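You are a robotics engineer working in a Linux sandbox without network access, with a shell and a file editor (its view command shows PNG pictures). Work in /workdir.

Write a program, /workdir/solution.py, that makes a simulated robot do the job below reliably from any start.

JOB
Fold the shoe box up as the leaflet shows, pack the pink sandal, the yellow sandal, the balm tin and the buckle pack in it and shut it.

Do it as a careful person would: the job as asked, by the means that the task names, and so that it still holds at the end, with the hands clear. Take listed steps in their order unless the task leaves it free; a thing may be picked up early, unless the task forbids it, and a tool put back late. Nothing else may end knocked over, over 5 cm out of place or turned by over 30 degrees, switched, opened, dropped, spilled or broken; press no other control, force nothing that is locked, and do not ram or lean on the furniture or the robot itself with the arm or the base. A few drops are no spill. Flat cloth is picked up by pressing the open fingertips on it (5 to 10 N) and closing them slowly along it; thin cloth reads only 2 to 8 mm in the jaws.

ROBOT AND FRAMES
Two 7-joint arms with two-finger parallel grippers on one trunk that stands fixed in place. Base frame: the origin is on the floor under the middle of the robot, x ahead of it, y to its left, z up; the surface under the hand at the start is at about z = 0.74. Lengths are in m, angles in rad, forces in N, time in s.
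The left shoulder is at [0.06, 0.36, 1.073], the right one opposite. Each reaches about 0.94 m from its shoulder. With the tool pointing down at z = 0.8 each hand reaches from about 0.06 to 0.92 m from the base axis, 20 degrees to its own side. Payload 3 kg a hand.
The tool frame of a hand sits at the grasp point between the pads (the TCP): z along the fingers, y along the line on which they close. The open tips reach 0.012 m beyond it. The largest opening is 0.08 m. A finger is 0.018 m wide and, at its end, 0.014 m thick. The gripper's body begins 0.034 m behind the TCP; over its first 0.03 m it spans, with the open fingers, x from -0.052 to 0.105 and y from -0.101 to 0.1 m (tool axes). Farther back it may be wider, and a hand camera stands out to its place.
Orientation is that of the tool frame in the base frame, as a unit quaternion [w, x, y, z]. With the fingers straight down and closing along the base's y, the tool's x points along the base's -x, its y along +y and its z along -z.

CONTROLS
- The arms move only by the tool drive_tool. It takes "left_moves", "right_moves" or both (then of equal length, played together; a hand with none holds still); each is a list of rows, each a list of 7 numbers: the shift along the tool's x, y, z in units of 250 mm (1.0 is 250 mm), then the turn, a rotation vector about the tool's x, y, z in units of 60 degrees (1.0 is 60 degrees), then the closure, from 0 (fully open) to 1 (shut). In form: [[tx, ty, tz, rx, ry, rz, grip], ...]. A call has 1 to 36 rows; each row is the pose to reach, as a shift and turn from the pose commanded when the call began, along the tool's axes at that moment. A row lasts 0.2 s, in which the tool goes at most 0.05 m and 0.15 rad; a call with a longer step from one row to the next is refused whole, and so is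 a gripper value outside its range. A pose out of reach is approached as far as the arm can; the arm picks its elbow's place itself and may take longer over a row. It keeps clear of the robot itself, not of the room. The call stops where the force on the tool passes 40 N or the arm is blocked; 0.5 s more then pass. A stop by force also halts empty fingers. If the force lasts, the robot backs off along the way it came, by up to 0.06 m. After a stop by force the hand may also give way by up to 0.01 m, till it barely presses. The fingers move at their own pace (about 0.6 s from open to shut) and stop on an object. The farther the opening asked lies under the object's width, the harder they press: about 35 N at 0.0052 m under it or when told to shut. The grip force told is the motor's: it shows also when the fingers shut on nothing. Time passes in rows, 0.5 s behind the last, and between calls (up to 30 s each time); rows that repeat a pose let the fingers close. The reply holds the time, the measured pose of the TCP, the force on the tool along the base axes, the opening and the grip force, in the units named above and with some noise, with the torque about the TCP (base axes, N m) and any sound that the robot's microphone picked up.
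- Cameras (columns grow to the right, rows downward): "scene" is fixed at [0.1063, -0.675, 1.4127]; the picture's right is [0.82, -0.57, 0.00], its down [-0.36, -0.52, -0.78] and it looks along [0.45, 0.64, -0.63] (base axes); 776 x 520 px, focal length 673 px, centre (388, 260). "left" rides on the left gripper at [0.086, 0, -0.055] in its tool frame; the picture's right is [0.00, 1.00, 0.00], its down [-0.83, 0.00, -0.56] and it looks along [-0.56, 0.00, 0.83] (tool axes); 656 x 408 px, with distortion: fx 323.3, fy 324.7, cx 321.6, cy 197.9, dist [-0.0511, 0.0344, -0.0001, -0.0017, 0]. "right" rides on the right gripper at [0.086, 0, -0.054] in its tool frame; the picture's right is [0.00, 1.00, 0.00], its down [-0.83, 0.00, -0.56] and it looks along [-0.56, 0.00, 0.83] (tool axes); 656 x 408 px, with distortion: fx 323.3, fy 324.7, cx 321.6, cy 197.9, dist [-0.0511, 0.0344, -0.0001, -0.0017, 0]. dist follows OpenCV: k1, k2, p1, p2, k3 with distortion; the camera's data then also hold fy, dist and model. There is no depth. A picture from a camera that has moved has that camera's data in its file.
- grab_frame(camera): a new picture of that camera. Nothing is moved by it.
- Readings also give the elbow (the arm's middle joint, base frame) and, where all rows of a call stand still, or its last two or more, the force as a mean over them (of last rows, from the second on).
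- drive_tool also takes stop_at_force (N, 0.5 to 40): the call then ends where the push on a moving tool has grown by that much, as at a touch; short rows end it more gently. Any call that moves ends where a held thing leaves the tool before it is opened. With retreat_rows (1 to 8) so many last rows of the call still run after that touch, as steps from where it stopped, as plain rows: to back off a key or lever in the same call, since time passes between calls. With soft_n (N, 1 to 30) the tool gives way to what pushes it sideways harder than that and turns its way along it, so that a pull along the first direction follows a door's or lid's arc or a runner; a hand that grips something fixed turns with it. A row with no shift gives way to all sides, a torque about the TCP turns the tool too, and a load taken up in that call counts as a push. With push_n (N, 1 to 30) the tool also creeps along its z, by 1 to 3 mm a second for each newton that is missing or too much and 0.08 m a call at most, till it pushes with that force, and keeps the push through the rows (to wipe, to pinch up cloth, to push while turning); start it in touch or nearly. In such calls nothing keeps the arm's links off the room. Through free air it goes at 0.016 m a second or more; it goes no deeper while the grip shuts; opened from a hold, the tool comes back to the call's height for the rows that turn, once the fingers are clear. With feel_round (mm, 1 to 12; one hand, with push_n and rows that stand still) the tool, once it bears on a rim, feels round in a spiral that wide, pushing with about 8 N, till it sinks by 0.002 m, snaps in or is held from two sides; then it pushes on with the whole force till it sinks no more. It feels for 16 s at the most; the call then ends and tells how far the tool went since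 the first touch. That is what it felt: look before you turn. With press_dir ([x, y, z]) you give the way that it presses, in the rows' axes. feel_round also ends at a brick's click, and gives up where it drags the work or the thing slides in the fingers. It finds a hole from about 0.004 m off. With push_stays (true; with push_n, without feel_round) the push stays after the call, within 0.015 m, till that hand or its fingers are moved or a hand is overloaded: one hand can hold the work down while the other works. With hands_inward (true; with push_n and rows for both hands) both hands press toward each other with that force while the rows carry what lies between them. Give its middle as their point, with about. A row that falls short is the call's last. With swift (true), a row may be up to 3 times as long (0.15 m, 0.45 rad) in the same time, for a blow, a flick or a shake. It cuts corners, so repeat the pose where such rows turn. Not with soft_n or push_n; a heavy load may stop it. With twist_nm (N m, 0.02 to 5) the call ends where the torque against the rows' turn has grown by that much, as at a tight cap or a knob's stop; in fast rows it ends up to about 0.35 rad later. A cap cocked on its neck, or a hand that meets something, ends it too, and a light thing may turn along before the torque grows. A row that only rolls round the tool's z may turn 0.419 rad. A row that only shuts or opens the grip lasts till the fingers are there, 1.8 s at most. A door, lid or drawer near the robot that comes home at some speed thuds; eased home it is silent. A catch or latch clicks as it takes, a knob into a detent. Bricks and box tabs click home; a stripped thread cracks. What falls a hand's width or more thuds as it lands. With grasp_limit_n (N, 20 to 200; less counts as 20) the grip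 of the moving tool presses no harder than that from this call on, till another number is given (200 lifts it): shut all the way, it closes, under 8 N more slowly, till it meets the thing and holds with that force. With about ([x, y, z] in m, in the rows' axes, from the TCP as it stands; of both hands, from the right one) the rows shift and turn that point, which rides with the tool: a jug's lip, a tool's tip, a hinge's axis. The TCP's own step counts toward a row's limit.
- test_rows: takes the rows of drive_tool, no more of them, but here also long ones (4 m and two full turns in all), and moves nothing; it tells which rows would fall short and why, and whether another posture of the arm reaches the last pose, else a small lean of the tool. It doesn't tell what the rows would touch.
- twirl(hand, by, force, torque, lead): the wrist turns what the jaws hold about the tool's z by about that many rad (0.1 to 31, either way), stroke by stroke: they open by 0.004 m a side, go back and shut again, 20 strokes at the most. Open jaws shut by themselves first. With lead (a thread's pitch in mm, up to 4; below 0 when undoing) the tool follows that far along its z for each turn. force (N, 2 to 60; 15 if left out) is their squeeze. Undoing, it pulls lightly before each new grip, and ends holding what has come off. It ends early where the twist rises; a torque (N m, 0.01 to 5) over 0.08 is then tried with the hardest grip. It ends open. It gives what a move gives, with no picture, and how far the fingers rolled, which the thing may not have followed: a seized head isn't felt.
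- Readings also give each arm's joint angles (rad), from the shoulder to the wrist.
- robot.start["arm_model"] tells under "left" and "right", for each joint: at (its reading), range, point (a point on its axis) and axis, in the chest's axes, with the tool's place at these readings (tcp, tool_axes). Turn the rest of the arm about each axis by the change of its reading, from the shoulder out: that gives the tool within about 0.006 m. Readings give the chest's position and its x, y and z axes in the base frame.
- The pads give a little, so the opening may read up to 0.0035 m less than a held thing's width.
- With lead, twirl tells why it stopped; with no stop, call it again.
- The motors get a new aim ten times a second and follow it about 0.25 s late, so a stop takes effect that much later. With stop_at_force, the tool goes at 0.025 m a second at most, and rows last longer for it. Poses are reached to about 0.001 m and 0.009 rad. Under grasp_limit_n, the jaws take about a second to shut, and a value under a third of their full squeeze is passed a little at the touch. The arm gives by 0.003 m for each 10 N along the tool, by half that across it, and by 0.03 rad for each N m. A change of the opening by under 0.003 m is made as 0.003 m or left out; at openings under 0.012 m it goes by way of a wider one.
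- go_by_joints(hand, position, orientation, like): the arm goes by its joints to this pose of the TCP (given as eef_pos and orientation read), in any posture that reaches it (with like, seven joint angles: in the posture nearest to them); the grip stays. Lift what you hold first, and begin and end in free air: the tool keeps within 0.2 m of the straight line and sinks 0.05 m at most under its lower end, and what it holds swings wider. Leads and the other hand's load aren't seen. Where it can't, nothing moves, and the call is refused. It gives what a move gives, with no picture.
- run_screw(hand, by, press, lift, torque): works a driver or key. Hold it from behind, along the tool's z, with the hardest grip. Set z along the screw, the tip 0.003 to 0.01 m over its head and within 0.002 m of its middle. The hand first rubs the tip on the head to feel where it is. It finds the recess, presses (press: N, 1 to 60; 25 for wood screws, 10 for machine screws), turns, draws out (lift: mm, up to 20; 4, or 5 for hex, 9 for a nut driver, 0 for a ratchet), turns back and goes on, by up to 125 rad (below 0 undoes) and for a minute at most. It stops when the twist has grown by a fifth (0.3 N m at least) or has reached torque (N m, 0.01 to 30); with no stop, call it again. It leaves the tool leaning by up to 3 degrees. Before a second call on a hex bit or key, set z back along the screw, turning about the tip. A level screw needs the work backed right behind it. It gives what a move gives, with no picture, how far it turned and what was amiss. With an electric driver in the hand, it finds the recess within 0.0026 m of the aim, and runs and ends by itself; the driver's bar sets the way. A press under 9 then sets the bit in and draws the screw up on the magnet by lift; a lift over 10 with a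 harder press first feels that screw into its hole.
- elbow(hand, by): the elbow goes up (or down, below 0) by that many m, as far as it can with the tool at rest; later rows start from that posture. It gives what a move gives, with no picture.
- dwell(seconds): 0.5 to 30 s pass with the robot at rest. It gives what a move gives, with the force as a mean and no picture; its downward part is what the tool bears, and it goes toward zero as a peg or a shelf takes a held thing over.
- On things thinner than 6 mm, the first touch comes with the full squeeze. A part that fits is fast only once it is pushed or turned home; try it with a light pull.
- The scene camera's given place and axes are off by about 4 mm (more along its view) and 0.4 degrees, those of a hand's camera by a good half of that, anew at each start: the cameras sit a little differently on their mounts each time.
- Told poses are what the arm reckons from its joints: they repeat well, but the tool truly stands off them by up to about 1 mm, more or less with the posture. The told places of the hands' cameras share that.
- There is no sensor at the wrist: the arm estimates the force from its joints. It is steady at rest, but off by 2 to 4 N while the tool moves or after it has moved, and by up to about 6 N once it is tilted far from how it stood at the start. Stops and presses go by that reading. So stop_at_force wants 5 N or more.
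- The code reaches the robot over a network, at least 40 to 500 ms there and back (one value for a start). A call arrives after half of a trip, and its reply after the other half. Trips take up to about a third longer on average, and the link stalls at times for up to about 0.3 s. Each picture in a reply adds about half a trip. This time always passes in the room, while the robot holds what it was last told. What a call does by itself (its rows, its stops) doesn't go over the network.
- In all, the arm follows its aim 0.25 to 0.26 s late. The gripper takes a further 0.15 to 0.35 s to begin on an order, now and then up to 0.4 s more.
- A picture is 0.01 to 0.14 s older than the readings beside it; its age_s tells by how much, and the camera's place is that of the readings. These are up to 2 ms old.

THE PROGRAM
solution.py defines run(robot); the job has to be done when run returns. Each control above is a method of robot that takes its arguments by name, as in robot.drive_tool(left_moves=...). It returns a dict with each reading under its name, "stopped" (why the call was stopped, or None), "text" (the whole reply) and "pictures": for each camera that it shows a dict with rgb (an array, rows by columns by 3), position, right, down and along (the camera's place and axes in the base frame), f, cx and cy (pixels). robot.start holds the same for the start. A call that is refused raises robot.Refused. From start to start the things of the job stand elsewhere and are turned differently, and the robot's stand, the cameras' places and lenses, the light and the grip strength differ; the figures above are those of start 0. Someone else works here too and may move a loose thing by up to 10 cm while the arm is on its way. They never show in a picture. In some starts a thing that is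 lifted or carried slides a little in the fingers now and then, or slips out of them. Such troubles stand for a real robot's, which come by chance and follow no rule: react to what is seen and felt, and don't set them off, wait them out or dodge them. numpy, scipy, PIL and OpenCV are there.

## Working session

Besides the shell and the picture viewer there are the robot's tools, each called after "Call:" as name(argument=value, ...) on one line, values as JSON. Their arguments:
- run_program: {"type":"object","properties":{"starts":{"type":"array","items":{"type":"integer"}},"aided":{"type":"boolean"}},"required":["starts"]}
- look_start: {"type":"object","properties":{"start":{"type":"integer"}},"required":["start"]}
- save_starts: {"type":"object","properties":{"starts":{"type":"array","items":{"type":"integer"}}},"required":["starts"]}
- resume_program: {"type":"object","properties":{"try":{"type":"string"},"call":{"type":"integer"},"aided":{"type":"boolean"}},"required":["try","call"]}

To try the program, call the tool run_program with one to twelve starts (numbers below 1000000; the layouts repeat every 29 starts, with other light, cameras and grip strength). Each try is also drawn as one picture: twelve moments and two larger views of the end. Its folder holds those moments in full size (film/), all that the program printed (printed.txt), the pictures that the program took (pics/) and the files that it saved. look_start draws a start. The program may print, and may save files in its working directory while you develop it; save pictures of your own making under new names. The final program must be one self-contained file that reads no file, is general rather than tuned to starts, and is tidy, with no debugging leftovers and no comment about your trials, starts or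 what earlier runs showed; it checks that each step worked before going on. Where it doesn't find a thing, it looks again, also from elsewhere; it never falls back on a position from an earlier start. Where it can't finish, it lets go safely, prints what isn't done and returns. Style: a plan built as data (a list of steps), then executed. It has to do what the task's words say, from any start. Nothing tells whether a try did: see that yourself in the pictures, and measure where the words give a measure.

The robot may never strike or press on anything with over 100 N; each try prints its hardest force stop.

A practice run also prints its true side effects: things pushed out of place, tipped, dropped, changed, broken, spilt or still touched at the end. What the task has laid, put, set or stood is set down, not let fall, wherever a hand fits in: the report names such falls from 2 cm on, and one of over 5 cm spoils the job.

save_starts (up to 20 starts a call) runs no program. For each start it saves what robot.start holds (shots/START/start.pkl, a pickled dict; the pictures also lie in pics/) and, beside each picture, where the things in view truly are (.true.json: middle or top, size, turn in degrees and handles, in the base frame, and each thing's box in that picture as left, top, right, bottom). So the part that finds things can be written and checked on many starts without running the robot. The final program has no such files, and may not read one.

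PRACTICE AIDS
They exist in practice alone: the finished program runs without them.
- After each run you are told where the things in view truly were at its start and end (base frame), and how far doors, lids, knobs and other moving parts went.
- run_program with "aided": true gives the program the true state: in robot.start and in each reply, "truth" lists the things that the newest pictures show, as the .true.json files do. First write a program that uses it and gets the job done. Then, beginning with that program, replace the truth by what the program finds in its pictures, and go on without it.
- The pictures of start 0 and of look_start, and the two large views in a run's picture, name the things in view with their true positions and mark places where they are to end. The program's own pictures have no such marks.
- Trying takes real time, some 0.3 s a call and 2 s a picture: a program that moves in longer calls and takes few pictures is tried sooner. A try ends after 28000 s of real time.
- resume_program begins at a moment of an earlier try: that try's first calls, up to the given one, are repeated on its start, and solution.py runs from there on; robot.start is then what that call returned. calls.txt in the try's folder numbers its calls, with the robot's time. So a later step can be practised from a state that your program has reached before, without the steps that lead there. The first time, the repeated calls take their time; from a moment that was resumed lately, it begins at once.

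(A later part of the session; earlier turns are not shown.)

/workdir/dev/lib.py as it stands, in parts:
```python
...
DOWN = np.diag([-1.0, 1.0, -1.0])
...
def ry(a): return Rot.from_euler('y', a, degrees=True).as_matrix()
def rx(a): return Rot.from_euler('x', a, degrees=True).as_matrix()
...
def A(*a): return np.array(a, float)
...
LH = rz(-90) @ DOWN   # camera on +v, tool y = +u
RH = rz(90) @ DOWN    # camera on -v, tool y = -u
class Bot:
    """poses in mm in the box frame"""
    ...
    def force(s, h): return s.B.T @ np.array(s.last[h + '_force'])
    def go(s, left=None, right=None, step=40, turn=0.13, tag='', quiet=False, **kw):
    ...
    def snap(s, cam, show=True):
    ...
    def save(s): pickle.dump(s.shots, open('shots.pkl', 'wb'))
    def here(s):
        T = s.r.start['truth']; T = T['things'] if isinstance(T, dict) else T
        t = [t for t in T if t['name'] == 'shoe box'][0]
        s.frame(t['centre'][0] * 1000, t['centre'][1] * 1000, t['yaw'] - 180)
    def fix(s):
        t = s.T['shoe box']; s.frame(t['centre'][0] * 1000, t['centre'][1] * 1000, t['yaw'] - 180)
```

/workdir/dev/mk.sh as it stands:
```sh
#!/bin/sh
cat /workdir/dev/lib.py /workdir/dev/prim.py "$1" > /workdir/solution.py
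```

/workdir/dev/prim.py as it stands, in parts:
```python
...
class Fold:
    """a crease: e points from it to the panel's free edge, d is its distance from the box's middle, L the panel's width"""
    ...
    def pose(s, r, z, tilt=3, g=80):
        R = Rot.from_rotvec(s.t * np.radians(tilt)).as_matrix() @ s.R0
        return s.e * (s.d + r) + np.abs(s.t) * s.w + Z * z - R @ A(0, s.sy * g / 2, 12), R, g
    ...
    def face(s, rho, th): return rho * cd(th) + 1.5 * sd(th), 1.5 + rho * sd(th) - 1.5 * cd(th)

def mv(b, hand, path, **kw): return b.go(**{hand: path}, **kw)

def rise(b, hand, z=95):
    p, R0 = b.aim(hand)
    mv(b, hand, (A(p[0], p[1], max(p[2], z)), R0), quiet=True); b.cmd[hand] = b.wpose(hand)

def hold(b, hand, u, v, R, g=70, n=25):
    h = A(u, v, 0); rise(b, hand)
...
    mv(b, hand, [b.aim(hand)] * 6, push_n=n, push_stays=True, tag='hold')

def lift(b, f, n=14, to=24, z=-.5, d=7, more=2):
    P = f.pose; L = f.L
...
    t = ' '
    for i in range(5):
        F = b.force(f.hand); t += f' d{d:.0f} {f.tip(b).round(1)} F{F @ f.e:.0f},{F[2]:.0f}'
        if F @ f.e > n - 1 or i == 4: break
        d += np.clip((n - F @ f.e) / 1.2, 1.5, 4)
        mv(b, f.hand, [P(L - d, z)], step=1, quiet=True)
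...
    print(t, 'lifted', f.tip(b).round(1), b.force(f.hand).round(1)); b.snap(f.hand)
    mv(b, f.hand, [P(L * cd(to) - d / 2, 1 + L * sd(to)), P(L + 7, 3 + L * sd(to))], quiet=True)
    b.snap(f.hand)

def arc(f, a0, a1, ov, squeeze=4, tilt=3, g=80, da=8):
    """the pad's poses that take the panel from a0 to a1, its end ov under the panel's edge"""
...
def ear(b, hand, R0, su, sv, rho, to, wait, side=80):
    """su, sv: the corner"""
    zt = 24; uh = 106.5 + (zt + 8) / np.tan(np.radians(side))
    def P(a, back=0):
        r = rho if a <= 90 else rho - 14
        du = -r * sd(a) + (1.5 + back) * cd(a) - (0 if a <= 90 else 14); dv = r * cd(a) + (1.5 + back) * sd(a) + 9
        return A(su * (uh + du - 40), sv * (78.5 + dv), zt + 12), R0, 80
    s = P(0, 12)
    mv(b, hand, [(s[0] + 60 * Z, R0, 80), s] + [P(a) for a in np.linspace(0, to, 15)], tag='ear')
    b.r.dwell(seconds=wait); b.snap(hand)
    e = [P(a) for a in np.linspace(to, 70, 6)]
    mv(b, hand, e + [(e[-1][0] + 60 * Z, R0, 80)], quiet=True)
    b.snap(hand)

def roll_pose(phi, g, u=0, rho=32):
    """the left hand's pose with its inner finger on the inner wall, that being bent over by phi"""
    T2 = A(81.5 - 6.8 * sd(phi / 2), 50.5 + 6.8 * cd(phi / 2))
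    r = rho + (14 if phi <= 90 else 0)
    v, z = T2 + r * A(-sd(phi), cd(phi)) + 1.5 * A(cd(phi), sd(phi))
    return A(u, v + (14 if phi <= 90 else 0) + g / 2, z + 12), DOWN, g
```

View /workdir/tmp/a.png

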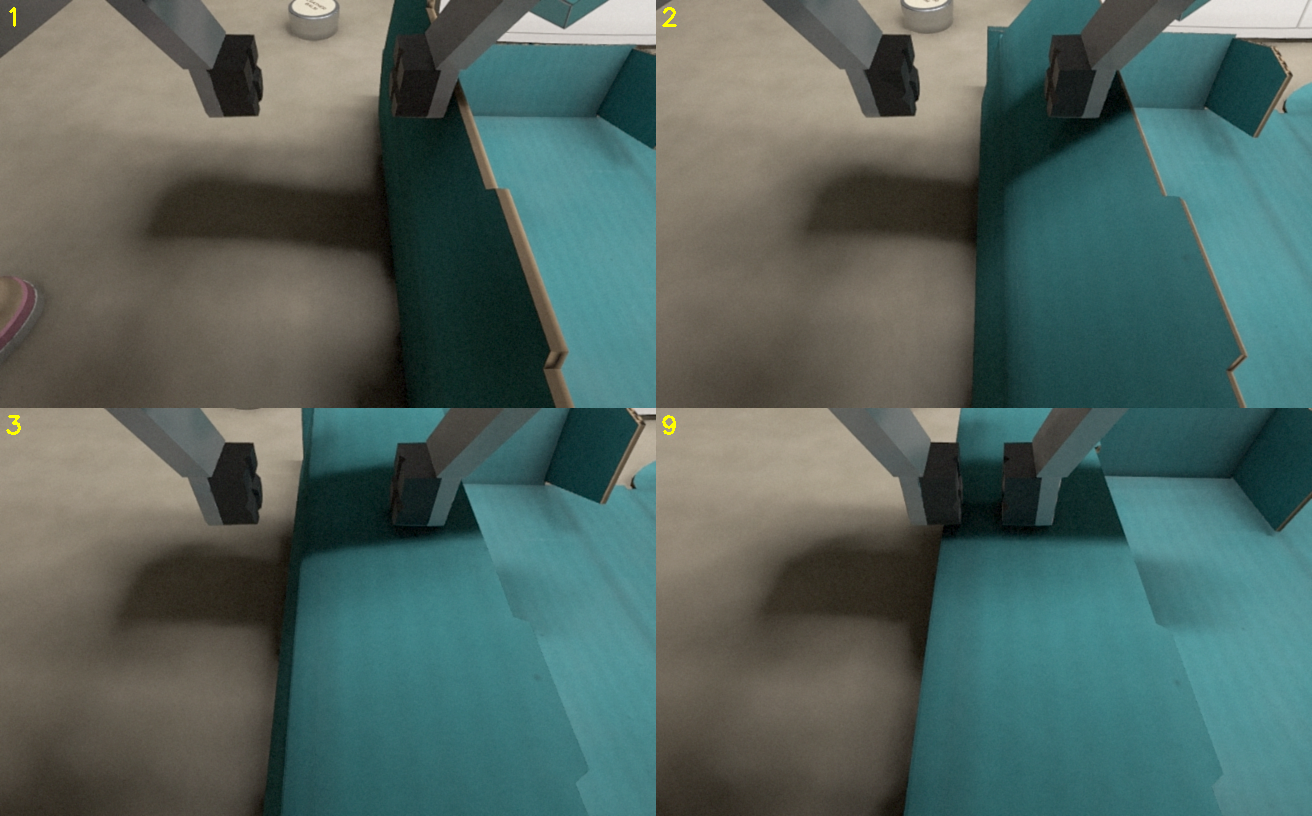

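```bash
cd /workdir
python3 - <<'E'
s=open('dev/prim.py').read()
s=s.replace("    b.r.dwell(seconds=wait); b.snap(hand)\n","    b.r.dwell(seconds=wait)\n").replace("np.linspace(0, to, 15)], tag='ear')","np.linspace(0, to, 15)], quiet=True)")
s=s.replace("""    mv(b, hand, e + [(e[-1][0] + 60 * Z, R0, 80)], quiet=True)
    b.snap(hand)""","""    mv(b, hand, e + [(e[-1][0] + 60 * Z, R0, 80)], quiet=True)""")
s=s.replace("push_stays=True, tag='hold')","push_stays=True, quiet=True)").replace("b.force(f.hand).round(1)); b.snap(f.hand)","b.force(f.hand).round(1))")
s=s.replace("side=80","side=90")
open('dev/prim.py','w').write(s)
E
cat > dev/e11.py <<'E'
def run(robot):
    b = Bot(robot); b.here()
    b.go(left=(A(60, 200, 200), LH, 80), right=(A(0, -200, 200), RH, 70), quiet=True)
    hold(b, 'right', 0, -46, rx(14) @ RH)
    b.snap('left', False)
    for s in (-1, 1):
        b.fix(); f = Fold('left', LH, (s, 0), 106.5, 52, 49.7)
        lift(b, f); b.fix()
        mv(b, 'left', [f.pose(57, 8), f.pose(55, 3), f.pose(52, 1.5), f.pose(48, 1.2)] + arc(f, 9, 60, 7, squeeze=6), quiet=True)
        mv(b, 'left', [f.pose(45, 36), f.pose(50, 70)], quiet=True); b.snap('left', False)
    hold(b, 'right', 0, -195, rx(8) @ RH); b.snap('left')
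    for s in (1, -1):
        b.fix(); f = Fold('left', LH, (s, 0), 106.5, 0, 49.7)
        mv(b, 'left', [f.pose(52, 70), f.pose(52, 11)] + arc(f, 24, 166, 11, squeeze=0), tag='over')
        b.r.dwell(seconds=10); b.snap('left')
        mv(b, 'left', arc(f, 166, 75, 11, squeeze=0, da=15) + [f.pose(20, 70)], quiet=True)
        b.snap('left')
    b.fix()
    for su in (-1, 1): ear(b, 'left', LH, su, 1, 48, 150, 8)
    b.snap('left')
    rise(b, 'right'); b.go(left=(A(0, 170, 100), LH), right=(A(0, -195, 100), RH, 80), quiet=True)
    hold(b, 'left', 0, 165, rx(-8) @ LH); b.snap('right', False); b.fix()
    for su in (-1, 1): ear(b, 'right', RH, su, -1, 44, 150, 8)
    rise(b, 'left'); b.go(left=(A(0, 220, 120), LH), right=(A(0, -120, 120), RH, 0), quiet=True)
    hold(b, 'right', 35, -25, ry(-9) @ rx(10) @ RH, g=0); b.go(left=(A(0, 170, 110), DOWN), quiet=True); b.snap('left'); b.fix()
    f = Fold('left', DOWN, (0, 1), 81.5, 15, 105)
    lift(b, f, n=9, to=32, d=4, more=0); b.fix()
    mv(b, 'left', [f.pose(112, 30), f.pose(112, 8), f.pose(110, 3), f.pose(107, 1.5), f.pose(105, 1.2), f.pose(103, 1.2)] + arc(f, 5, 88, 8, squeeze=3, tilt=lambda a: np.clip(a * .5 - 2, 3, 33), da=3.5), tag='raise')
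    mv(b, 'left', [f.pose(40, 85, 33), f.pose(75, 65, 25), f.pose(100, 65, 20), f.pose(110, 120, 3, 38)], quiet=True)
    hold(b, 'right', 0, -195, rx(8) @ RH); b.snap('left'); b.fix()
    g = 40
    def up(a):
        r, z = f.face(105, a)
        return A(0, 81.5 + r + 14 + g / 2, z - 12 + 12), DOWN, g
    s = up(30)
    mv(b, 'left', [(s[0] + A(0, 5, 50), DOWN, g), (s[0] + A(0, 5, 0), DOWN, g)] + [up(a) for a in np.arange(30, 91, 5)], tag='up'); b.snap('left')
    for phis in ((10, 20, 30, 40, 50), (60, 70, 80, 90), (100, 110)):
        mv(b, 'left', [roll_pose(p, g) for p in phis], step=5, tag=f'{phis[-1]}'); b.snap('left')
    b.save()
E
dev/mk.sh dev/e11.py
```

```text
(no output)
```

Call:
run_program(starts=[16], aided=true)

```text
start 16: the program ran to its end; ended at 190 s after 82 calls; force stops 4, the hardest at 40 N; side effects: bx box lid is still touched; picture: runs/033_start16/film.png
truly, at the start (base frame, m): shoe box middle [0.522, 0.097, 0.741], turned -175.0 degrees; pink sandal middle [0.419, 0.385, 0.76], turned 167.0 degrees; shoe box inside top [0.522, 0.096, 0.743], turned -175.0 degrees; yellow sandal middle [0.414, -0.405, 0.76], turned -136.0 degrees; balm tin middle [0.75, 0.258, 0.75], turned -134.0 degrees; buckle pack middle [0.554, -0.323, 0.751], turned -135.0 degrees; shoe box inner wall middle [0.509, 0.258, 0.741], turned to -0.0 degrees (shut 90.0, open 0.0); shoe box wall top middle [0.511, 0.231, 0.741], turned to -0.0 degrees (shut 90.0, open 0.0); shoe box front wall middle [0.513, 0.203, 0.741], turned to -0.0 degrees (shut 90.0, open 0.0); shoe box lid flap middle [0.548, -0.206, 0.741], turned to 0.0 degrees (shut 90.0, open 0.0); shoe box right front ear middle [0.383, 0.193, 0.741], turned to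 -0.0 degrees (shut 90.0, open 0.0); shoe box lid middle [0.54, -0.109, 0.741], turned to 0.0 degrees (shut 90.0, open 0.0); shoe box left front ear middle [0.644, 0.215, 0.741], turned to -0.0 degrees (shut 90.0, open 0.0); shoe box left lid wing middle [0.66, -0.102, 0.741], turned to 0.0 degrees (shut 90.0, open 0.0); shoe box right side middle [0.392, 0.086, 0.741], turned to 0.0 degrees (shut 90.0, open 0.0); shoe box right lid wing middle [0.42, -0.123, 0.741], turned to 0.0 degrees (shut 90.0, open 0.0)
truly, at the end (base frame, m): shoe box middle [0.582, 0.085, 0.742], turned -177.0 degrees; pink sandal middle [0.419, 0.385, 0.76], turned 167.0 degrees; shoe box inside top [0.582, 0.083, 0.743], turned -177.0 degrees; yellow sandal middle [0.414, -0.405, 0.76], turned -136.0 degrees; balm tin middle [0.75, 0.258, 0.75], turned -134.0 degrees; buckle pack middle [0.554, -0.323, 0.751], turned -135.0 degrees; shoe box lid middle [0.592, -0.122, 0.741], turned to 0.0 degrees (shut 90.0, open 0.0); shoe box front wall middle [0.576, 0.191, 0.742], turned to 0.8 degrees (shut 90.0, open 0.0); shoe box back wall middle [0.587, -0.021, 0.741], turned to -0.0 degrees (shut 90.0, open 0.0); shoe box wall top middle [0.575, 0.219, 0.742], turned to 1.0 degrees (shut 90.0, open 0.0); shoe box inner wall middle [0.574, 0.246, 0.743], turned to 0.7 degrees (shut 90.0, open 0.0); shoe box lid flap middle [0.597, -0.219, 0.742], turned to 0.1 degrees (shut 90.0, open 0.0); shoe box left lid wing middle [0.713, -0.119, 0.742], turned to 0.1 degrees (shut 90.0, open 0.0); shoe box right lid wing middle [0.472, -0.132, 0.742], turned to 0.2 degrees (shut 90.0, open 0.0); shoe box left front ear middle [0.693, 0.196, 0.766], turned to -19.8 degrees (shut 90.0, open 0.0); shoe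 box left side middle [0.688, 0.09, 0.766], turned to 89.4 degrees (shut 90.0, open 0.0)
truly, parts that move: shoe box inner wall turns from 90 (shut) to 0 (open) degrees: -0 at the start, -0.2 to 0.7 on the way, 0.7 at the end; shoe box wall top turns from 90 (shut) to 0 (open) degrees: -0 at the start, -0.2 to 1 on the way, 1 at the end; shoe box front wall turns from 90 (shut) to 0 (open) degrees: -0 at the start, -0 to 0.8 on the way, 0.8 at the end; shoe box lid flap turns from 90 (shut) to 0 (open) degrees: 0 at the start, 0 to 0.1 on the way, 0.1 at the end; shoe box right front ear turns from 90 (shut) to 0 (open) degrees: -0 at the start, -57.7 to -0 on the way, -12.8 at the end; shoe box lid turns from 90 (shut) to 0 (open) degrees: 0 at the start, 0 to 1 on the way, 0 at the end; shoe box left front ear turns from 90 (shut) to 0 (open) degrees: -0 at the start, -43.9 to -0 on the way, -19.8 at the end; shoe box left lid wing turns from 90 (shut) to 0 (open) degrees: 0 at the start, 0 to 0.1 on the way, 0.1 at the end

27   [left] box [1. 1. 2.] yaw -175.0 tilt 0 ls=25.7
28 over l [35.5  0.  39.6] e[ 5.5  0.  13.2] F[ 4.   7.4 21.2] g79.9 | r z15.9 F[-5.8 -4.2 24.4]
29   [left] box [-1.  0.  1.] yaw -175.0 tilt 0 ls=152.4 lbe=-44.3 lfe=-43.9
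31   [left] box [-1.  0.  2.] yaw -175.0 tilt 0 ls=89.9 lbe=-20.1 lfe=-19.8
32 over l [-34.2  -0.5  37.8] e[-4.2 -0.5 11.4] F[-14.4   7.2  28.5] g80.2 | r z15.8 F[-3.9 -2.5 25.9]
33   [left] box [ 3. -0.  1.] yaw -175.0 tilt 0 rs=156.1 rbe=-58.1 rfe=-57.7 ls=89.9
35   [left] box [ 3. -0.  2.] yaw -175.0 tilt 0 rs=92 rbe=-28.4 rfe=-28.1 lbe=-20.1
   ! stopped in row 15 (right hand): the force on the tool passed its limit at 40 N (the readings are from after the stop); the commanded pose is now the measured one
40   [left] box [  2. -41.   2.] yaw -177.0 tilt 0 l=0.8 bw=-1.1 lbe=-20 lfe=-19.8 rbe=-28.3
   ! stopped in row 6 (right hand): the force on the tool passed its limit at 40 N (the readings are from after the stop); the commanded pose is now the measured one
   ! stopped in row 4 (right hand): the force on the tool passed its limit at 40 N (the readings are from after the stop); the commanded pose is now the measured one
   ! stopped in row 7 (right hand): the force on the tool passed its limit at 40 N (the readings are from after the stop); the commanded pose is now the measured one
57   [left] box [49. 21.  1.] yaw -177.0 tilt 0 rs=91.8 rfe=-10.1 rbe=-35 ls=89.4 lbe=-20
  d4 [103.2   0.6] F8,0 d6 [103.    0.4] F10,2 lifted [83.4 57.4] [ 0.8  1.5 -1.4]
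62   [left] box [ 1. -0.  1.] yaw -177.0 tilt 0 rs=92.3 lfe=-19.8 rbe=-35 ls=89.4 lbe=-20 rfe=-12.8
63 raise l [ 14.6  58.9 130.7] e[-0.4 -0.5  0.5] F[-0.   1.7 -2.8] g79.9 | r z27.0 F[-2.1 -3.6 24. ]
68   [left] box [1. 1. 2.] yaw -177.0 tilt 0 iw=0.7 wt=1 lbe=-20 fw=0.8 rbe=-35
69 up l [  0.  117.1 107. ] e[0.  0.1 0.5] F[0.1 2.3 0.8] g41.3 | r z15.8 F[-6.  -6.5 24.1]
70   [left] box [0. 0. 2.] yaw -177.0 tilt 0 fw=0.8 wt=1 iw=0.7 rfe=-12.8 lfe=-19.8
71 50 l [ -0.3  77.9 100.2] e[-0.3 -0.4  0.8] F[-1.   3.5 -2.2] g41.3 | r z15.8 F[-6.4 -6.8 24.7]
72   [left] box [0. 0. 2.] yaw -177.0 tilt 0 fw=0.8 wt=1 iw=0.7 rfe=-12.8 lfe=-19.8
73 90 l [-0.  64.5 69.7] e[-0.  -0.2  0.9] F[1.1 1.5 0.7] g41.3 | r z15.8 F[-6.3 -6.6 24.5]
74   [left] box [0. 0. 2.] yaw -177.0 tilt 0 fw=0.8 wt=1 iw=0.7 rfe=-12.8 rs=90.9
75 110 l [-0.1 65.2 56.9] e[-0.1 -0.2  0. ] F[ 1.3 -0.2  0.4] g41.3 | r z15.8 F[-6.1 -6.6 24.3]
76   [left] box [0. 0. 2.] yaw -177.0 tilt 0 fw=0.8 wt=1 iw=0.7 rfe=-12.8 lfe=-19.8
```

```bash
cd /workdir; cat dev/lib.py; cat dev/prim.py; cat dev/e11.py; cat dev/mk.sh; ls; ls runs | tail -5
```

```text
import numpy as np, cv2, pickle
np.set_printoptions(suppress=True)
from scipy.spatial.transform import Rotation as Rot

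DOWN = np.diag([-1.0, 1.0, -1.0])
def rz(a): return Rot.from_euler('z', a, degrees=True).as_matrix()
def ry(a): return Rot.from_euler('y', a, degrees=True).as_matrix()
def rx(a): return Rot.from_euler('x', a, degrees=True).as_matrix()
def q2m(q): return Rot.from_quat([q[1], q[2], q[3], q[0]]).as_matrix()
def sd(a): return np.sin(np.radians(a))
def cd(a): return np.cos(np.radians(a))
def A(*a): return np.array(a, float)
TABLE = 740.0
LH = rz(-90) @ DOWN   # camera on +v, tool y = +u
RH = rz(90) @ DOWN    # camera on -v, tool y = -u

class Bot:
    """poses in mm in the box frame"""
    def __init__(s, robot):
        s.r = robot; s.last = robot.start
        s.O = A(0, 0, TABLE); s.B = np.eye(3)
        s.cmd = {h: s.wpose(h) for h in ('left', 'right')}
        s.g = {h: s.last[h + '_finger_gap'] * 1000 for h in s.cmd}
        s.g = {h: 80 if g > 79 else 0 if g < 1 else g for h, g in s.g.items()}
        s.n = 0; s.T = {}; s.shots = []
    def frame(s, x, y, yaw): s.O = A(x, y, TABLE); s.B = rz(yaw)
    def wpose(s, h): return np.array(s.last[h + '_eef_pos']) * 1000, q2m(s.last[h + '_orientation'])
    def pose(s, h):
        p, R = s.wpose(h); return s.B.T @ (p - s.O), s.B.T @ R
    def aim(s, h):
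        p, R = s.cmd[h]; return s.B.T @ (p - s.O), s.B.T @ R
    def force(s, h): return s.B.T @ np.array(s.last[h + '_force'])
    def go(s, left=None, right=None, step=40, turn=0.13, tag='', quiet=False, **kw):
        paths = {h: (p if isinstance(p, list) else [p]) for h, p in (('left', left), ('right', right)) if p is not None}
        N = max(len(p) for p in paths.values())
        cur = {h: s.cmd[h] + (s.g[h],) for h in paths}; seq = {h: [] for h in paths}
        for i in range(N):
            nxt = {}
            for h, p in paths.items():
                w = p[min(i, len(p) - 1)]
                nxt[h] = (s.O + s.B @ np.array(w[0], float), s.B @ w[1], w[2] if len(w) > 2 else cur[h][2])
            n = max(int(max(np.linalg.norm(nxt[h][0] - cur[h][0]) / step, Rot.from_matrix(cur[h][1].T @ nxt[h][1]).magnitude() / turn) - 1e-6) + 1 for h in paths)
            for h in paths:
                a, b = cur[h], nxt[h]; w = Rot.from_matrix(a[1].T @ b[1]).as_rotvec()
                for k in range(1, n + 1):
                    t = k / n
                    seq[h].append((a[0] + t * (b[0] - a[0]), a[1] @ Rot.from_rotvec(w * t).as_matrix(), a[2] + t * (b[2] - a[2])))
            cur = nxt
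        M = len(next(iter(seq.values())))
        for i in range(0, M, 36):
            args = {}
            for h in paths:
                p0, R0 = s.cmd[h]
                args[h + '_moves'] = [[float(x) for x in list(R0.T @ (p - p0) / 250) + list(Rot.from_matrix(R0.T @ R).as_rotvec() / (np.pi / 3)) + [np.clip(1 - g / 80, 0, 1)]] for p, R, g in seq[h][i:i + 36]]
            s.last = s.r.drive_tool(**args, **kw); s.n += 1
            for h in paths:
                e = seq[h][i:i + 36][-1]; s.cmd[h] = e[:2]; s.g[h] = e[2]
                err = np.linalg.norm(s.wpose(h)[0] - e[0])
                if s.last['stopped'] or 'out of reach' in s.last['text'] or 'push_n' in kw or 'soft_n' in kw: s.cmd[h] = s.wpose(h)
            for ln in s.last['text'].split('\n'):
                if not ln.startswith(('left_', 'right_', 'chest', 'clock', 'stops so', 'truth')) and 'joints allow' not in ln and 'as much as was asked' not in ln: print('   !', ln[:330])
            with open('log.txt', 'a') as f: f.write(f'--- {s.n} {tag}\n' + s.last['text'] + '\n')
            if s.last['stopped'] or 'out of reach' in s.last['text']: break
        if not quiet:
            print(f'{s.n}', tag, ' | '.join(f"{h[0]} {np.round(s.pose(h)[0], 1)} e{np.round(s.pose(h)[0] - s.aim(h)[0], 1)} F{np.round(s.force(h), 1)} g{s.last[h + '_finger_gap'] * 1000:.1f}" if h in paths else f"{h[0]} z{s.pose(h)[0][2]:.1f} F{np.round(s.force(h), 1)}" for h in ('left', 'right')))
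        return s.last
    def snap(s, cam, show=True):
        r = s.r.grab_frame(camera=cam); s.n += 1
        s.shots.append(r['pictures'][cam])
        if 'truth' in r:
            T = r['truth']; T = T['things'] if isinstance(T, dict) else T
            o = []
            for t in T:
                s.T[t['name']] = t
                if t['name'] == 'shoe box':
                    c = s.B.T @ (np.array(t['centre']) * 1000 - s.O)
                    o.append(f"box {np.round(c)} yaw {t['yaw']} tilt {t['tilt']}")
                elif 'now' in t and abs(t['now']) > 0.4:
                    o.append(''.join(w[0] for w in t['name'].split()[2:]) + f"={t['now']:g}")
            if show: print(f'{s.n}   [{cam}]', ' '.join(o))
        return r['pictures'][cam]
    def save(s): pickle.dump(s.shots, open('shots.pkl', 'wb'))
    def here(s):
        T = s.r.start['truth']; T = T['things'] if isinstance(T, dict) else T
        t = [t for t in T if t['name'] == 'shoe box'][0]
        s.frame(t['centre'][0] * 1000, t['centre'][1] * 1000, t['yaw'] - 180)
    def fix(s):
        t = s.T['shoe box']; s.frame(t['centre'][0] * 1000, t['centre'][1] * 1000, t['yaw'] - 180)
Z = A(0, 0, 1)
class Fold:
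    """a crease: e points from it to the panel's free edge, d is its distance from the box's middle, L the panel's width"""
    def __init__(s, hand, R0, e, d, w, L):
        s.hand, s.R0, s.e, s.d, s.w, s.L = hand, R0, A(*e, 0), d, w, L
        s.t = np.cross(Z, s.e); s.sy = np.sign(s.e @ R0[:, 1])
    def pose(s, r, z, tilt=3, g=80):
        R = Rot.from_rotvec(s.t * np.radians(tilt)).as_matrix() @ s.R0
        return s.e * (s.d + r) + np.abs(s.t) * s.w + Z * z - R @ A(0, s.sy * g / 2, 12), R, g
    def tip(s, b):
        p, R = b.pose(s.hand); q = p + R @ A(0, s.sy * b.last[s.hand + '_finger_gap'] * 500, 12)
        return A(q @ s.e - s.d, q[2])
    def face(s, rho, th): return rho * cd(th) + 1.5 * sd(th), 1.5 + rho * sd(th) - 1.5 * cd(th)

def mv(b, hand, path, **kw): return b.go(**{hand: path}, **kw)

def rise(b, hand, z=95):
    p, R0 = b.aim(hand)
    mv(b, hand, (A(p[0], p[1], max(p[2], z)), R0), quiet=True); b.cmd[hand] = b.wpose(hand)

def hold(b, hand, u, v, R, g=70, n=25):
    h = A(u, v, 0); rise(b, hand)
    mv(b, hand, [(h + 90 * Z, R, g)] + [(h + z * Z, R, g) for z in (35, 22, 19, 18)], quiet=True)
    mv(b, hand, [b.aim(hand)] * 6, push_n=n, push_stays=True, quiet=True)

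def lift(b, f, n=14, to=24, z=-.5, d=7, more=2):
    P = f.pose; L = f.L
    mv(b, f.hand, [P(L + 5, h) for h in (70, 15, 6, 3, 1.5)] + [P(L + 3, z + 1)] + [P(L + r, z) for r in np.arange(2, -d - .1, -1)], quiet=True)
    t = ' '
    for i in range(5):
        F = b.force(f.hand); t += f' d{d:.0f} {f.tip(b).round(1)} F{F @ f.e:.0f},{F[2]:.0f}'
        if F @ f.e > n - 1 or i == 4: break
        d += np.clip((n - F @ f.e) / 1.2, 1.5, 4)
        mv(b, f.hand, [P(L - d, z)], step=1, quiet=True)
    mv(b, f.hand, [P(L * cd(a) - d - more * min(1, a / 8), 1 + L * sd(a)) for a in np.array([.2, .45, .75, 1]) * to], quiet=True)
    print(t, 'lifted', f.tip(b).round(1), b.force(f.hand).round(1))
    mv(b, f.hand, [P(L * cd(to) - d / 2, 1 + L * sd(to)), P(L + 7, 3 + L * sd(to))], quiet=True)
    b.snap(f.hand)

def arc(f, a0, a1, ov, squeeze=4, tilt=3, g=80, da=8):
    """the pad's poses that take the panel from a0 to a1, its end ov under the panel's edge"""
    out = []
    lean = tilt
    for a in np.linspace(a0, a1, int(abs(a1 - a0) / da) + 2):
        tilt = lean(a) if callable(lean) else lean
        if a < 90 - tilt:
            r, z = f.face(f.L, a)
            out.append(f.pose(r - ov * sd(tilt) - squeeze * np.clip((60 - a) / 40, 0, 1), z - ov, tilt, g))
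        else: out.append(f.pose(*f.face(f.L - ov, a), tilt, g))
    return out

def ear(b, hand, R0, su, sv, rho, to, wait, side=90):
    """su, sv: the corner"""
    zt = 24; uh = 106.5 + (zt + 8) / np.tan(np.radians(side))
    def P(a, back=0):
        r = rho if a <= 90 else rho - 14
        du = -r * sd(a) + (1.5 + back) * cd(a) - (0 if a <= 90 else 14); dv = r * cd(a) + (1.5 + back) * sd(a) + 9
        return A(su * (uh + du - 40), sv * (78.5 + dv), zt + 12), R0, 80
    s = P(0, 12)
    mv(b, hand, [(s[0] + 60 * Z, R0, 80), s] + [P(a) for a in np.linspace(0, to, 15)], quiet=True)
    b.r.dwell(seconds=wait)
    e = [P(a) for a in np.linspace(to, 70, 6)]
    mv(b, hand, e + [(e[-1][0] + 60 * Z, R0, 80)], quiet=True)

def roll_pose(phi, g, u=0, rho=32):
    """the left hand's pose with its inner finger on the inner wall, that being bent over by phi"""
    T2 = A(81.5 - 6.8 * sd(phi / 2), 50.5 + 6.8 * cd(phi / 2))
    r = rho + (14 if phi <= 90 else 0)
    v, z = T2 + r * A(-sd(phi), cd(phi)) + 1.5 * A(cd(phi), sd(phi))
    return A(u, v + (14 if phi <= 90 else 0) + g / 2, z + 12), DOWN, g
def run(robot):
    b = Bot(robot); b.here()
    b.go(left=(A(60, 200, 200), LH, 80), right=(A(0, -200, 200), RH, 70), quiet=True)
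    hold(b, 'right', 0, -46, rx(14) @ RH)
    b.snap('left', False)
    for s in (-1, 1):
        b.fix(); f = Fold('left', LH, (s, 0), 106.5, 52, 49.7)
        lift(b, f); b.fix()
        mv(b, 'left', [f.pose(57, 8), f.pose(55, 3), f.pose(52, 1.5), f.pose(48, 1.2)] + arc(f, 9, 60, 7, squeeze=6), quiet=True)
        mv(b, 'left', [f.pose(45, 36), f.pose(50, 70)], quiet=True); b.snap('left', False)
    hold(b, 'right', 0, -195, rx(8) @ RH); b.snap('left')
    for s in (1, -1):
        b.fix(); f = Fold('left', LH, (s, 0), 106.5, 0, 49.7)
        mv(b, 'left', [f.pose(52, 70), f.pose(52, 11)] + arc(f, 24, 166, 11, squeeze=0), tag='over')
        b.r.dwell(seconds=10); b.snap('left')
        mv(b, 'left', arc(f, 166, 75, 11, squeeze=0, da=15) + [f.pose(20, 70)], quiet=True)
        b.snap('left')
    b.fix()
    for su in (-1, 1): ear(b, 'left', LH, su, 1, 48, 150, 8)
    b.snap('left')
    rise(b, 'right'); b.go(left=(A(0, 170, 100), LH), right=(A(0, -195, 100), RH, 80), quiet=True)
    hold(b, 'left', 0, 165, rx(-8) @ LH); b.snap('right', False); b.fix()
    for su in (-1, 1): ear(b, 'right', RH, su, -1, 44, 150, 8)
    rise(b, 'left'); b.go(left=(A(0, 220, 120), LH), right=(A(0, -120, 120), RH, 0), quiet=True)
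    hold(b, 'right', 35, -25, ry(-9) @ rx(10) @ RH, g=0); b.go(left=(A(0, 170, 110), DOWN), quiet=True); b.snap('left'); b.fix()
    f = Fold('left', DOWN, (0, 1), 81.5, 15, 105)
    lift(b, f, n=9, to=32, d=4, more=0); b.fix()
    mv(b, 'left', [f.pose(112, 30), f.pose(112, 8), f.pose(110, 3), f.pose(107, 1.5), f.pose(105, 1.2), f.pose(103, 1.2)] + arc(f, 5, 88, 8, squeeze=3, tilt=lambda a: np.clip(a * .5 - 2, 3, 33), da=3.5), tag='raise')
    mv(b, 'left', [f.pose(40, 85, 33), f.pose(75, 65, 25), f.pose(100, 65, 20), f.pose(110, 120, 3, 38)], quiet=True)
    hold(b, 'right', 0, -195, rx(8) @ RH); b.snap('left'); b.fix()
    g = 40
    def up(a):
        r, z = f.face(105, a)
        return A(0, 81.5 + r + 14 + g / 2, z - 12 + 12), DOWN, g
    s = up(30)
    mv(b, 'left', [(s[0] + A(0, 5, 50), DOWN, g), (s[0] + A(0, 5, 0), DOWN, g)] + [up(a) for a in np.arange(30, 91, 5)], tag='up'); b.snap('left')
    for phis in ((10, 20, 30, 40, 50), (60, 70, 80, 90), (100, 110)):
        mv(b, 'left', [roll_pose(p, g) for p in phis], step=5, tag=f'{phis[-1]}'); b.snap('left')
    b.save()
#!/bin/sh
cat /workdir/dev/lib.py /workdir/dev/prim.py "$1" > /workdir/solution.py
dev
pics
runs
shots
solution.py
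start0
tmp
tools_montage.py
tools_truth.py
029_start16
030_start16
031_start16
032_start16
033_start16
```

View /workdir/start0/pics/000_scene.png

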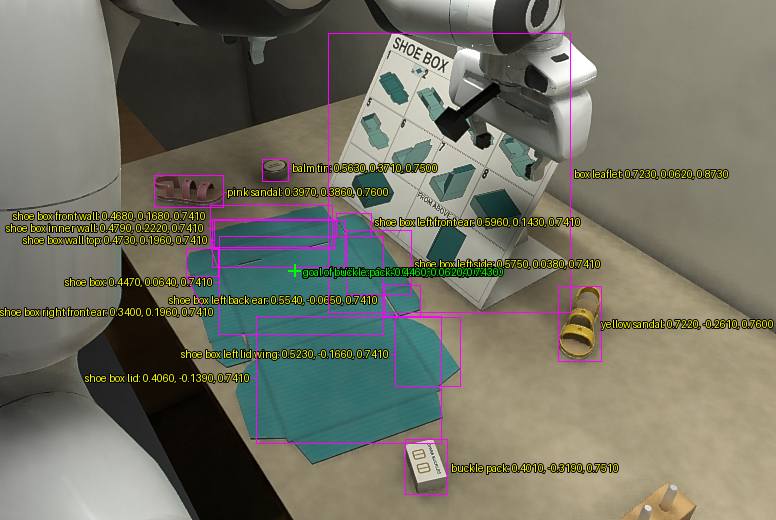

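```bash
cd /workdir; cut -c1-110 runs/033_start16/calls.txt | sed -n 20,50p; cat runs/033_start16/printed.txt | cut -c1-220 | head -40
```

```text
20 34.0 s grab_frame
21 37.1 s drive_tool
22 38.1 s drive_tool
23 38.2 s grab_frame
24 39.5 s drive_tool
25 41.9 s drive_tool
26 43.7 s drive_tool
27 43.8 s grab_frame
28 49.1 s drive_tool
29 59.7 s dwell
30 59.8 s grab_frame
31 62.3 s drive_tool
32 62.4 s grab_frame
33 68.7 s drive_tool
34 79.3 s dwell
35 79.4 s grab_frame
36 81.8 s drive_tool
37 82.0 s grab_frame
38 85.6 s drive_tool
39 94.3 s dwell
40 96.7 s drive_tool
41 101.3 s drive_tool
42 109.9 s dwell
43 112.2 s drive_tool
44 112.3 s grab_frame
45 113.5 s drive_tool
46 114.5 s drive_tool
47 115.3 s drive_tool
48 117.3 s drive_tool
49 119.1 s drive_tool
50 119.2 s grab_frame
  d7 [46.5  0.5] F9,1 d11 [44.6  0.5] F13,2 d12 [43.7  0.6] F15,3 lifted [36.6 20.4] [-12.6   4.6  -1.4]
11   [left] box [7. 0. 1.] yaw -176.0 tilt 0 rs=5.7
  d7 [44.8  0.6] F8,-1 d11 [42.5  0.6] F10,-1 d14 [41.1  1.9] F14,-1 lifted [34.1 23.4] [12.9  5.1  0.2]
20   [left] box [-7.  0.  1.] yaw -175.0 tilt 0 ls=8.2 rs=24.1
27   [left] box [1. 1. 2.] yaw -175.0 tilt 0 ls=25.7
28 over l [35.5  0.  39.6] e[ 5.5  0.  13.2] F[ 4.   7.4 21.2] g79.9 | r z15.9 F[-5.8 -4.2 24.4]
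29   [left] box [-1.  0.  1.] yaw -175.0 tilt 0 ls=152.4 lbe=-44.3 lfe=-43.9
31   [left] box [-1.  0.  2.] yaw -175.0 tilt 0 ls=89.9 lbe=-20.1 lfe=-19.8
32 over l [-34.2  -0.5  37.8] e[-4.2 -0.5 11.4] F[-14.4   7.2  28.5] g80.2 | r z15.8 F[-3.9 -2.5 25.9]
33   [left] box [ 3. -0.  1.] yaw -175.0 tilt 0 rs=156.1 rbe=-58.1 rfe=-57.7 ls=89.9
35   [left] box [ 3. -0.  2.] yaw -175.0 tilt 0 rs=92 rbe=-28.4 rfe=-28.1 lbe=-20.1
   ! stopped in row 15 (right hand): the force on the tool passed its limit at 40 N (the readings are from after the stop); the commanded pose is now the measured one
40   [left] box [  2. -41.   2.] yaw -177.0 tilt 0 l=0.8 bw=-1.1 lbe=-20 lfe=-19.8 rbe=-28.3
   ! stopped in row 6 (right hand): the force on the tool passed its limit at 40 N (the readings are from after the stop); the commanded pose is now the measured one
   ! stopped in row 4 (right hand): the force on the tool passed its limit at 40 N (the readings are from after the stop); the commanded pose is now the measured one
   ! stopped in row 7 (right hand): the force on the tool passed its limit at 40 N (the readings are from after the stop); the commanded pose is now the measured one
57   [left] box [49. 21.  1.] yaw -177.0 tilt 0 rs=91.8 rfe=-10.1 rbe=-35 ls=89.4 lbe=-20
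  d4 [103.2   0.6] F8,0 d6 [103.    0.4] F10,2 lifted [83.4 57.4] [ 0.8  1.5 -1.4]
62   [left] box [ 1. -0.  1.] yaw -177.0 tilt 0 rs=92.3 lfe=-19.8 rbe=-35 ls=89.4 lbe=-20 rfe=-12.8
63 raise l [ 14.6  58.9 130.7] e[-0.4 -0.5  0.5] F[-0.   1.7 -2.8] g79.9 | r z27.0 F[-2.1 -3.6 24. ]
68   [left] box [1. 1. 2.] yaw -177.0 tilt 0 iw=0.7 wt=1 lbe=-20 fw=0.8 rbe=-35
69 up l [  0.  117.1 107. ] e[0.  0.1 0.5] F[0.1 2.3 0.8] g41.3 | r z15.8 F[-6.  -6.5 24.1]
70   [left] box [0. 0. 2.] yaw -177.0 tilt 0 fw=0.8 wt=1 iw=0.7 rfe=-12.8 lfe=-19.8
71 50 l [ -0.3  77.9 100.2] e[-0.3 -0.4  0.8] F[-1.   3.5 -2.2] g41.3 | r z15.8 F[-6.4 -6.8 24.7]
72   [left] box [0. 0. 2.] yaw -177.0 tilt 0 fw=0.8 wt=1 iw=0.7 rfe=-12.8 lfe=-19.8
73 90 l [-0.  64.5 69.7] e[-0.  -0.2  0.9] F[1.1 1.5 0.7] g41.3 | r z15.8 F[-6.3 -6.6 24.5]
74   [left] box [0. 0. 2.] yaw -177.0 tilt 0 fw=0.8 wt=1 iw=0.7 rfe=-12.8 rs=90.9
75 110 l [-0.1 65.2 56.9] e[-0.1 -0.2  0. ] F[ 1.3 -0.2  0.4] g41.3 | r z15.8 F[-6.1 -6.6 24.3]
76   [left] box [0. 0. 2.] yaw -177.0 tilt 0 fw=0.8 wt=1 iw=0.7 rfe=-12.8 lfe=-19.8
```

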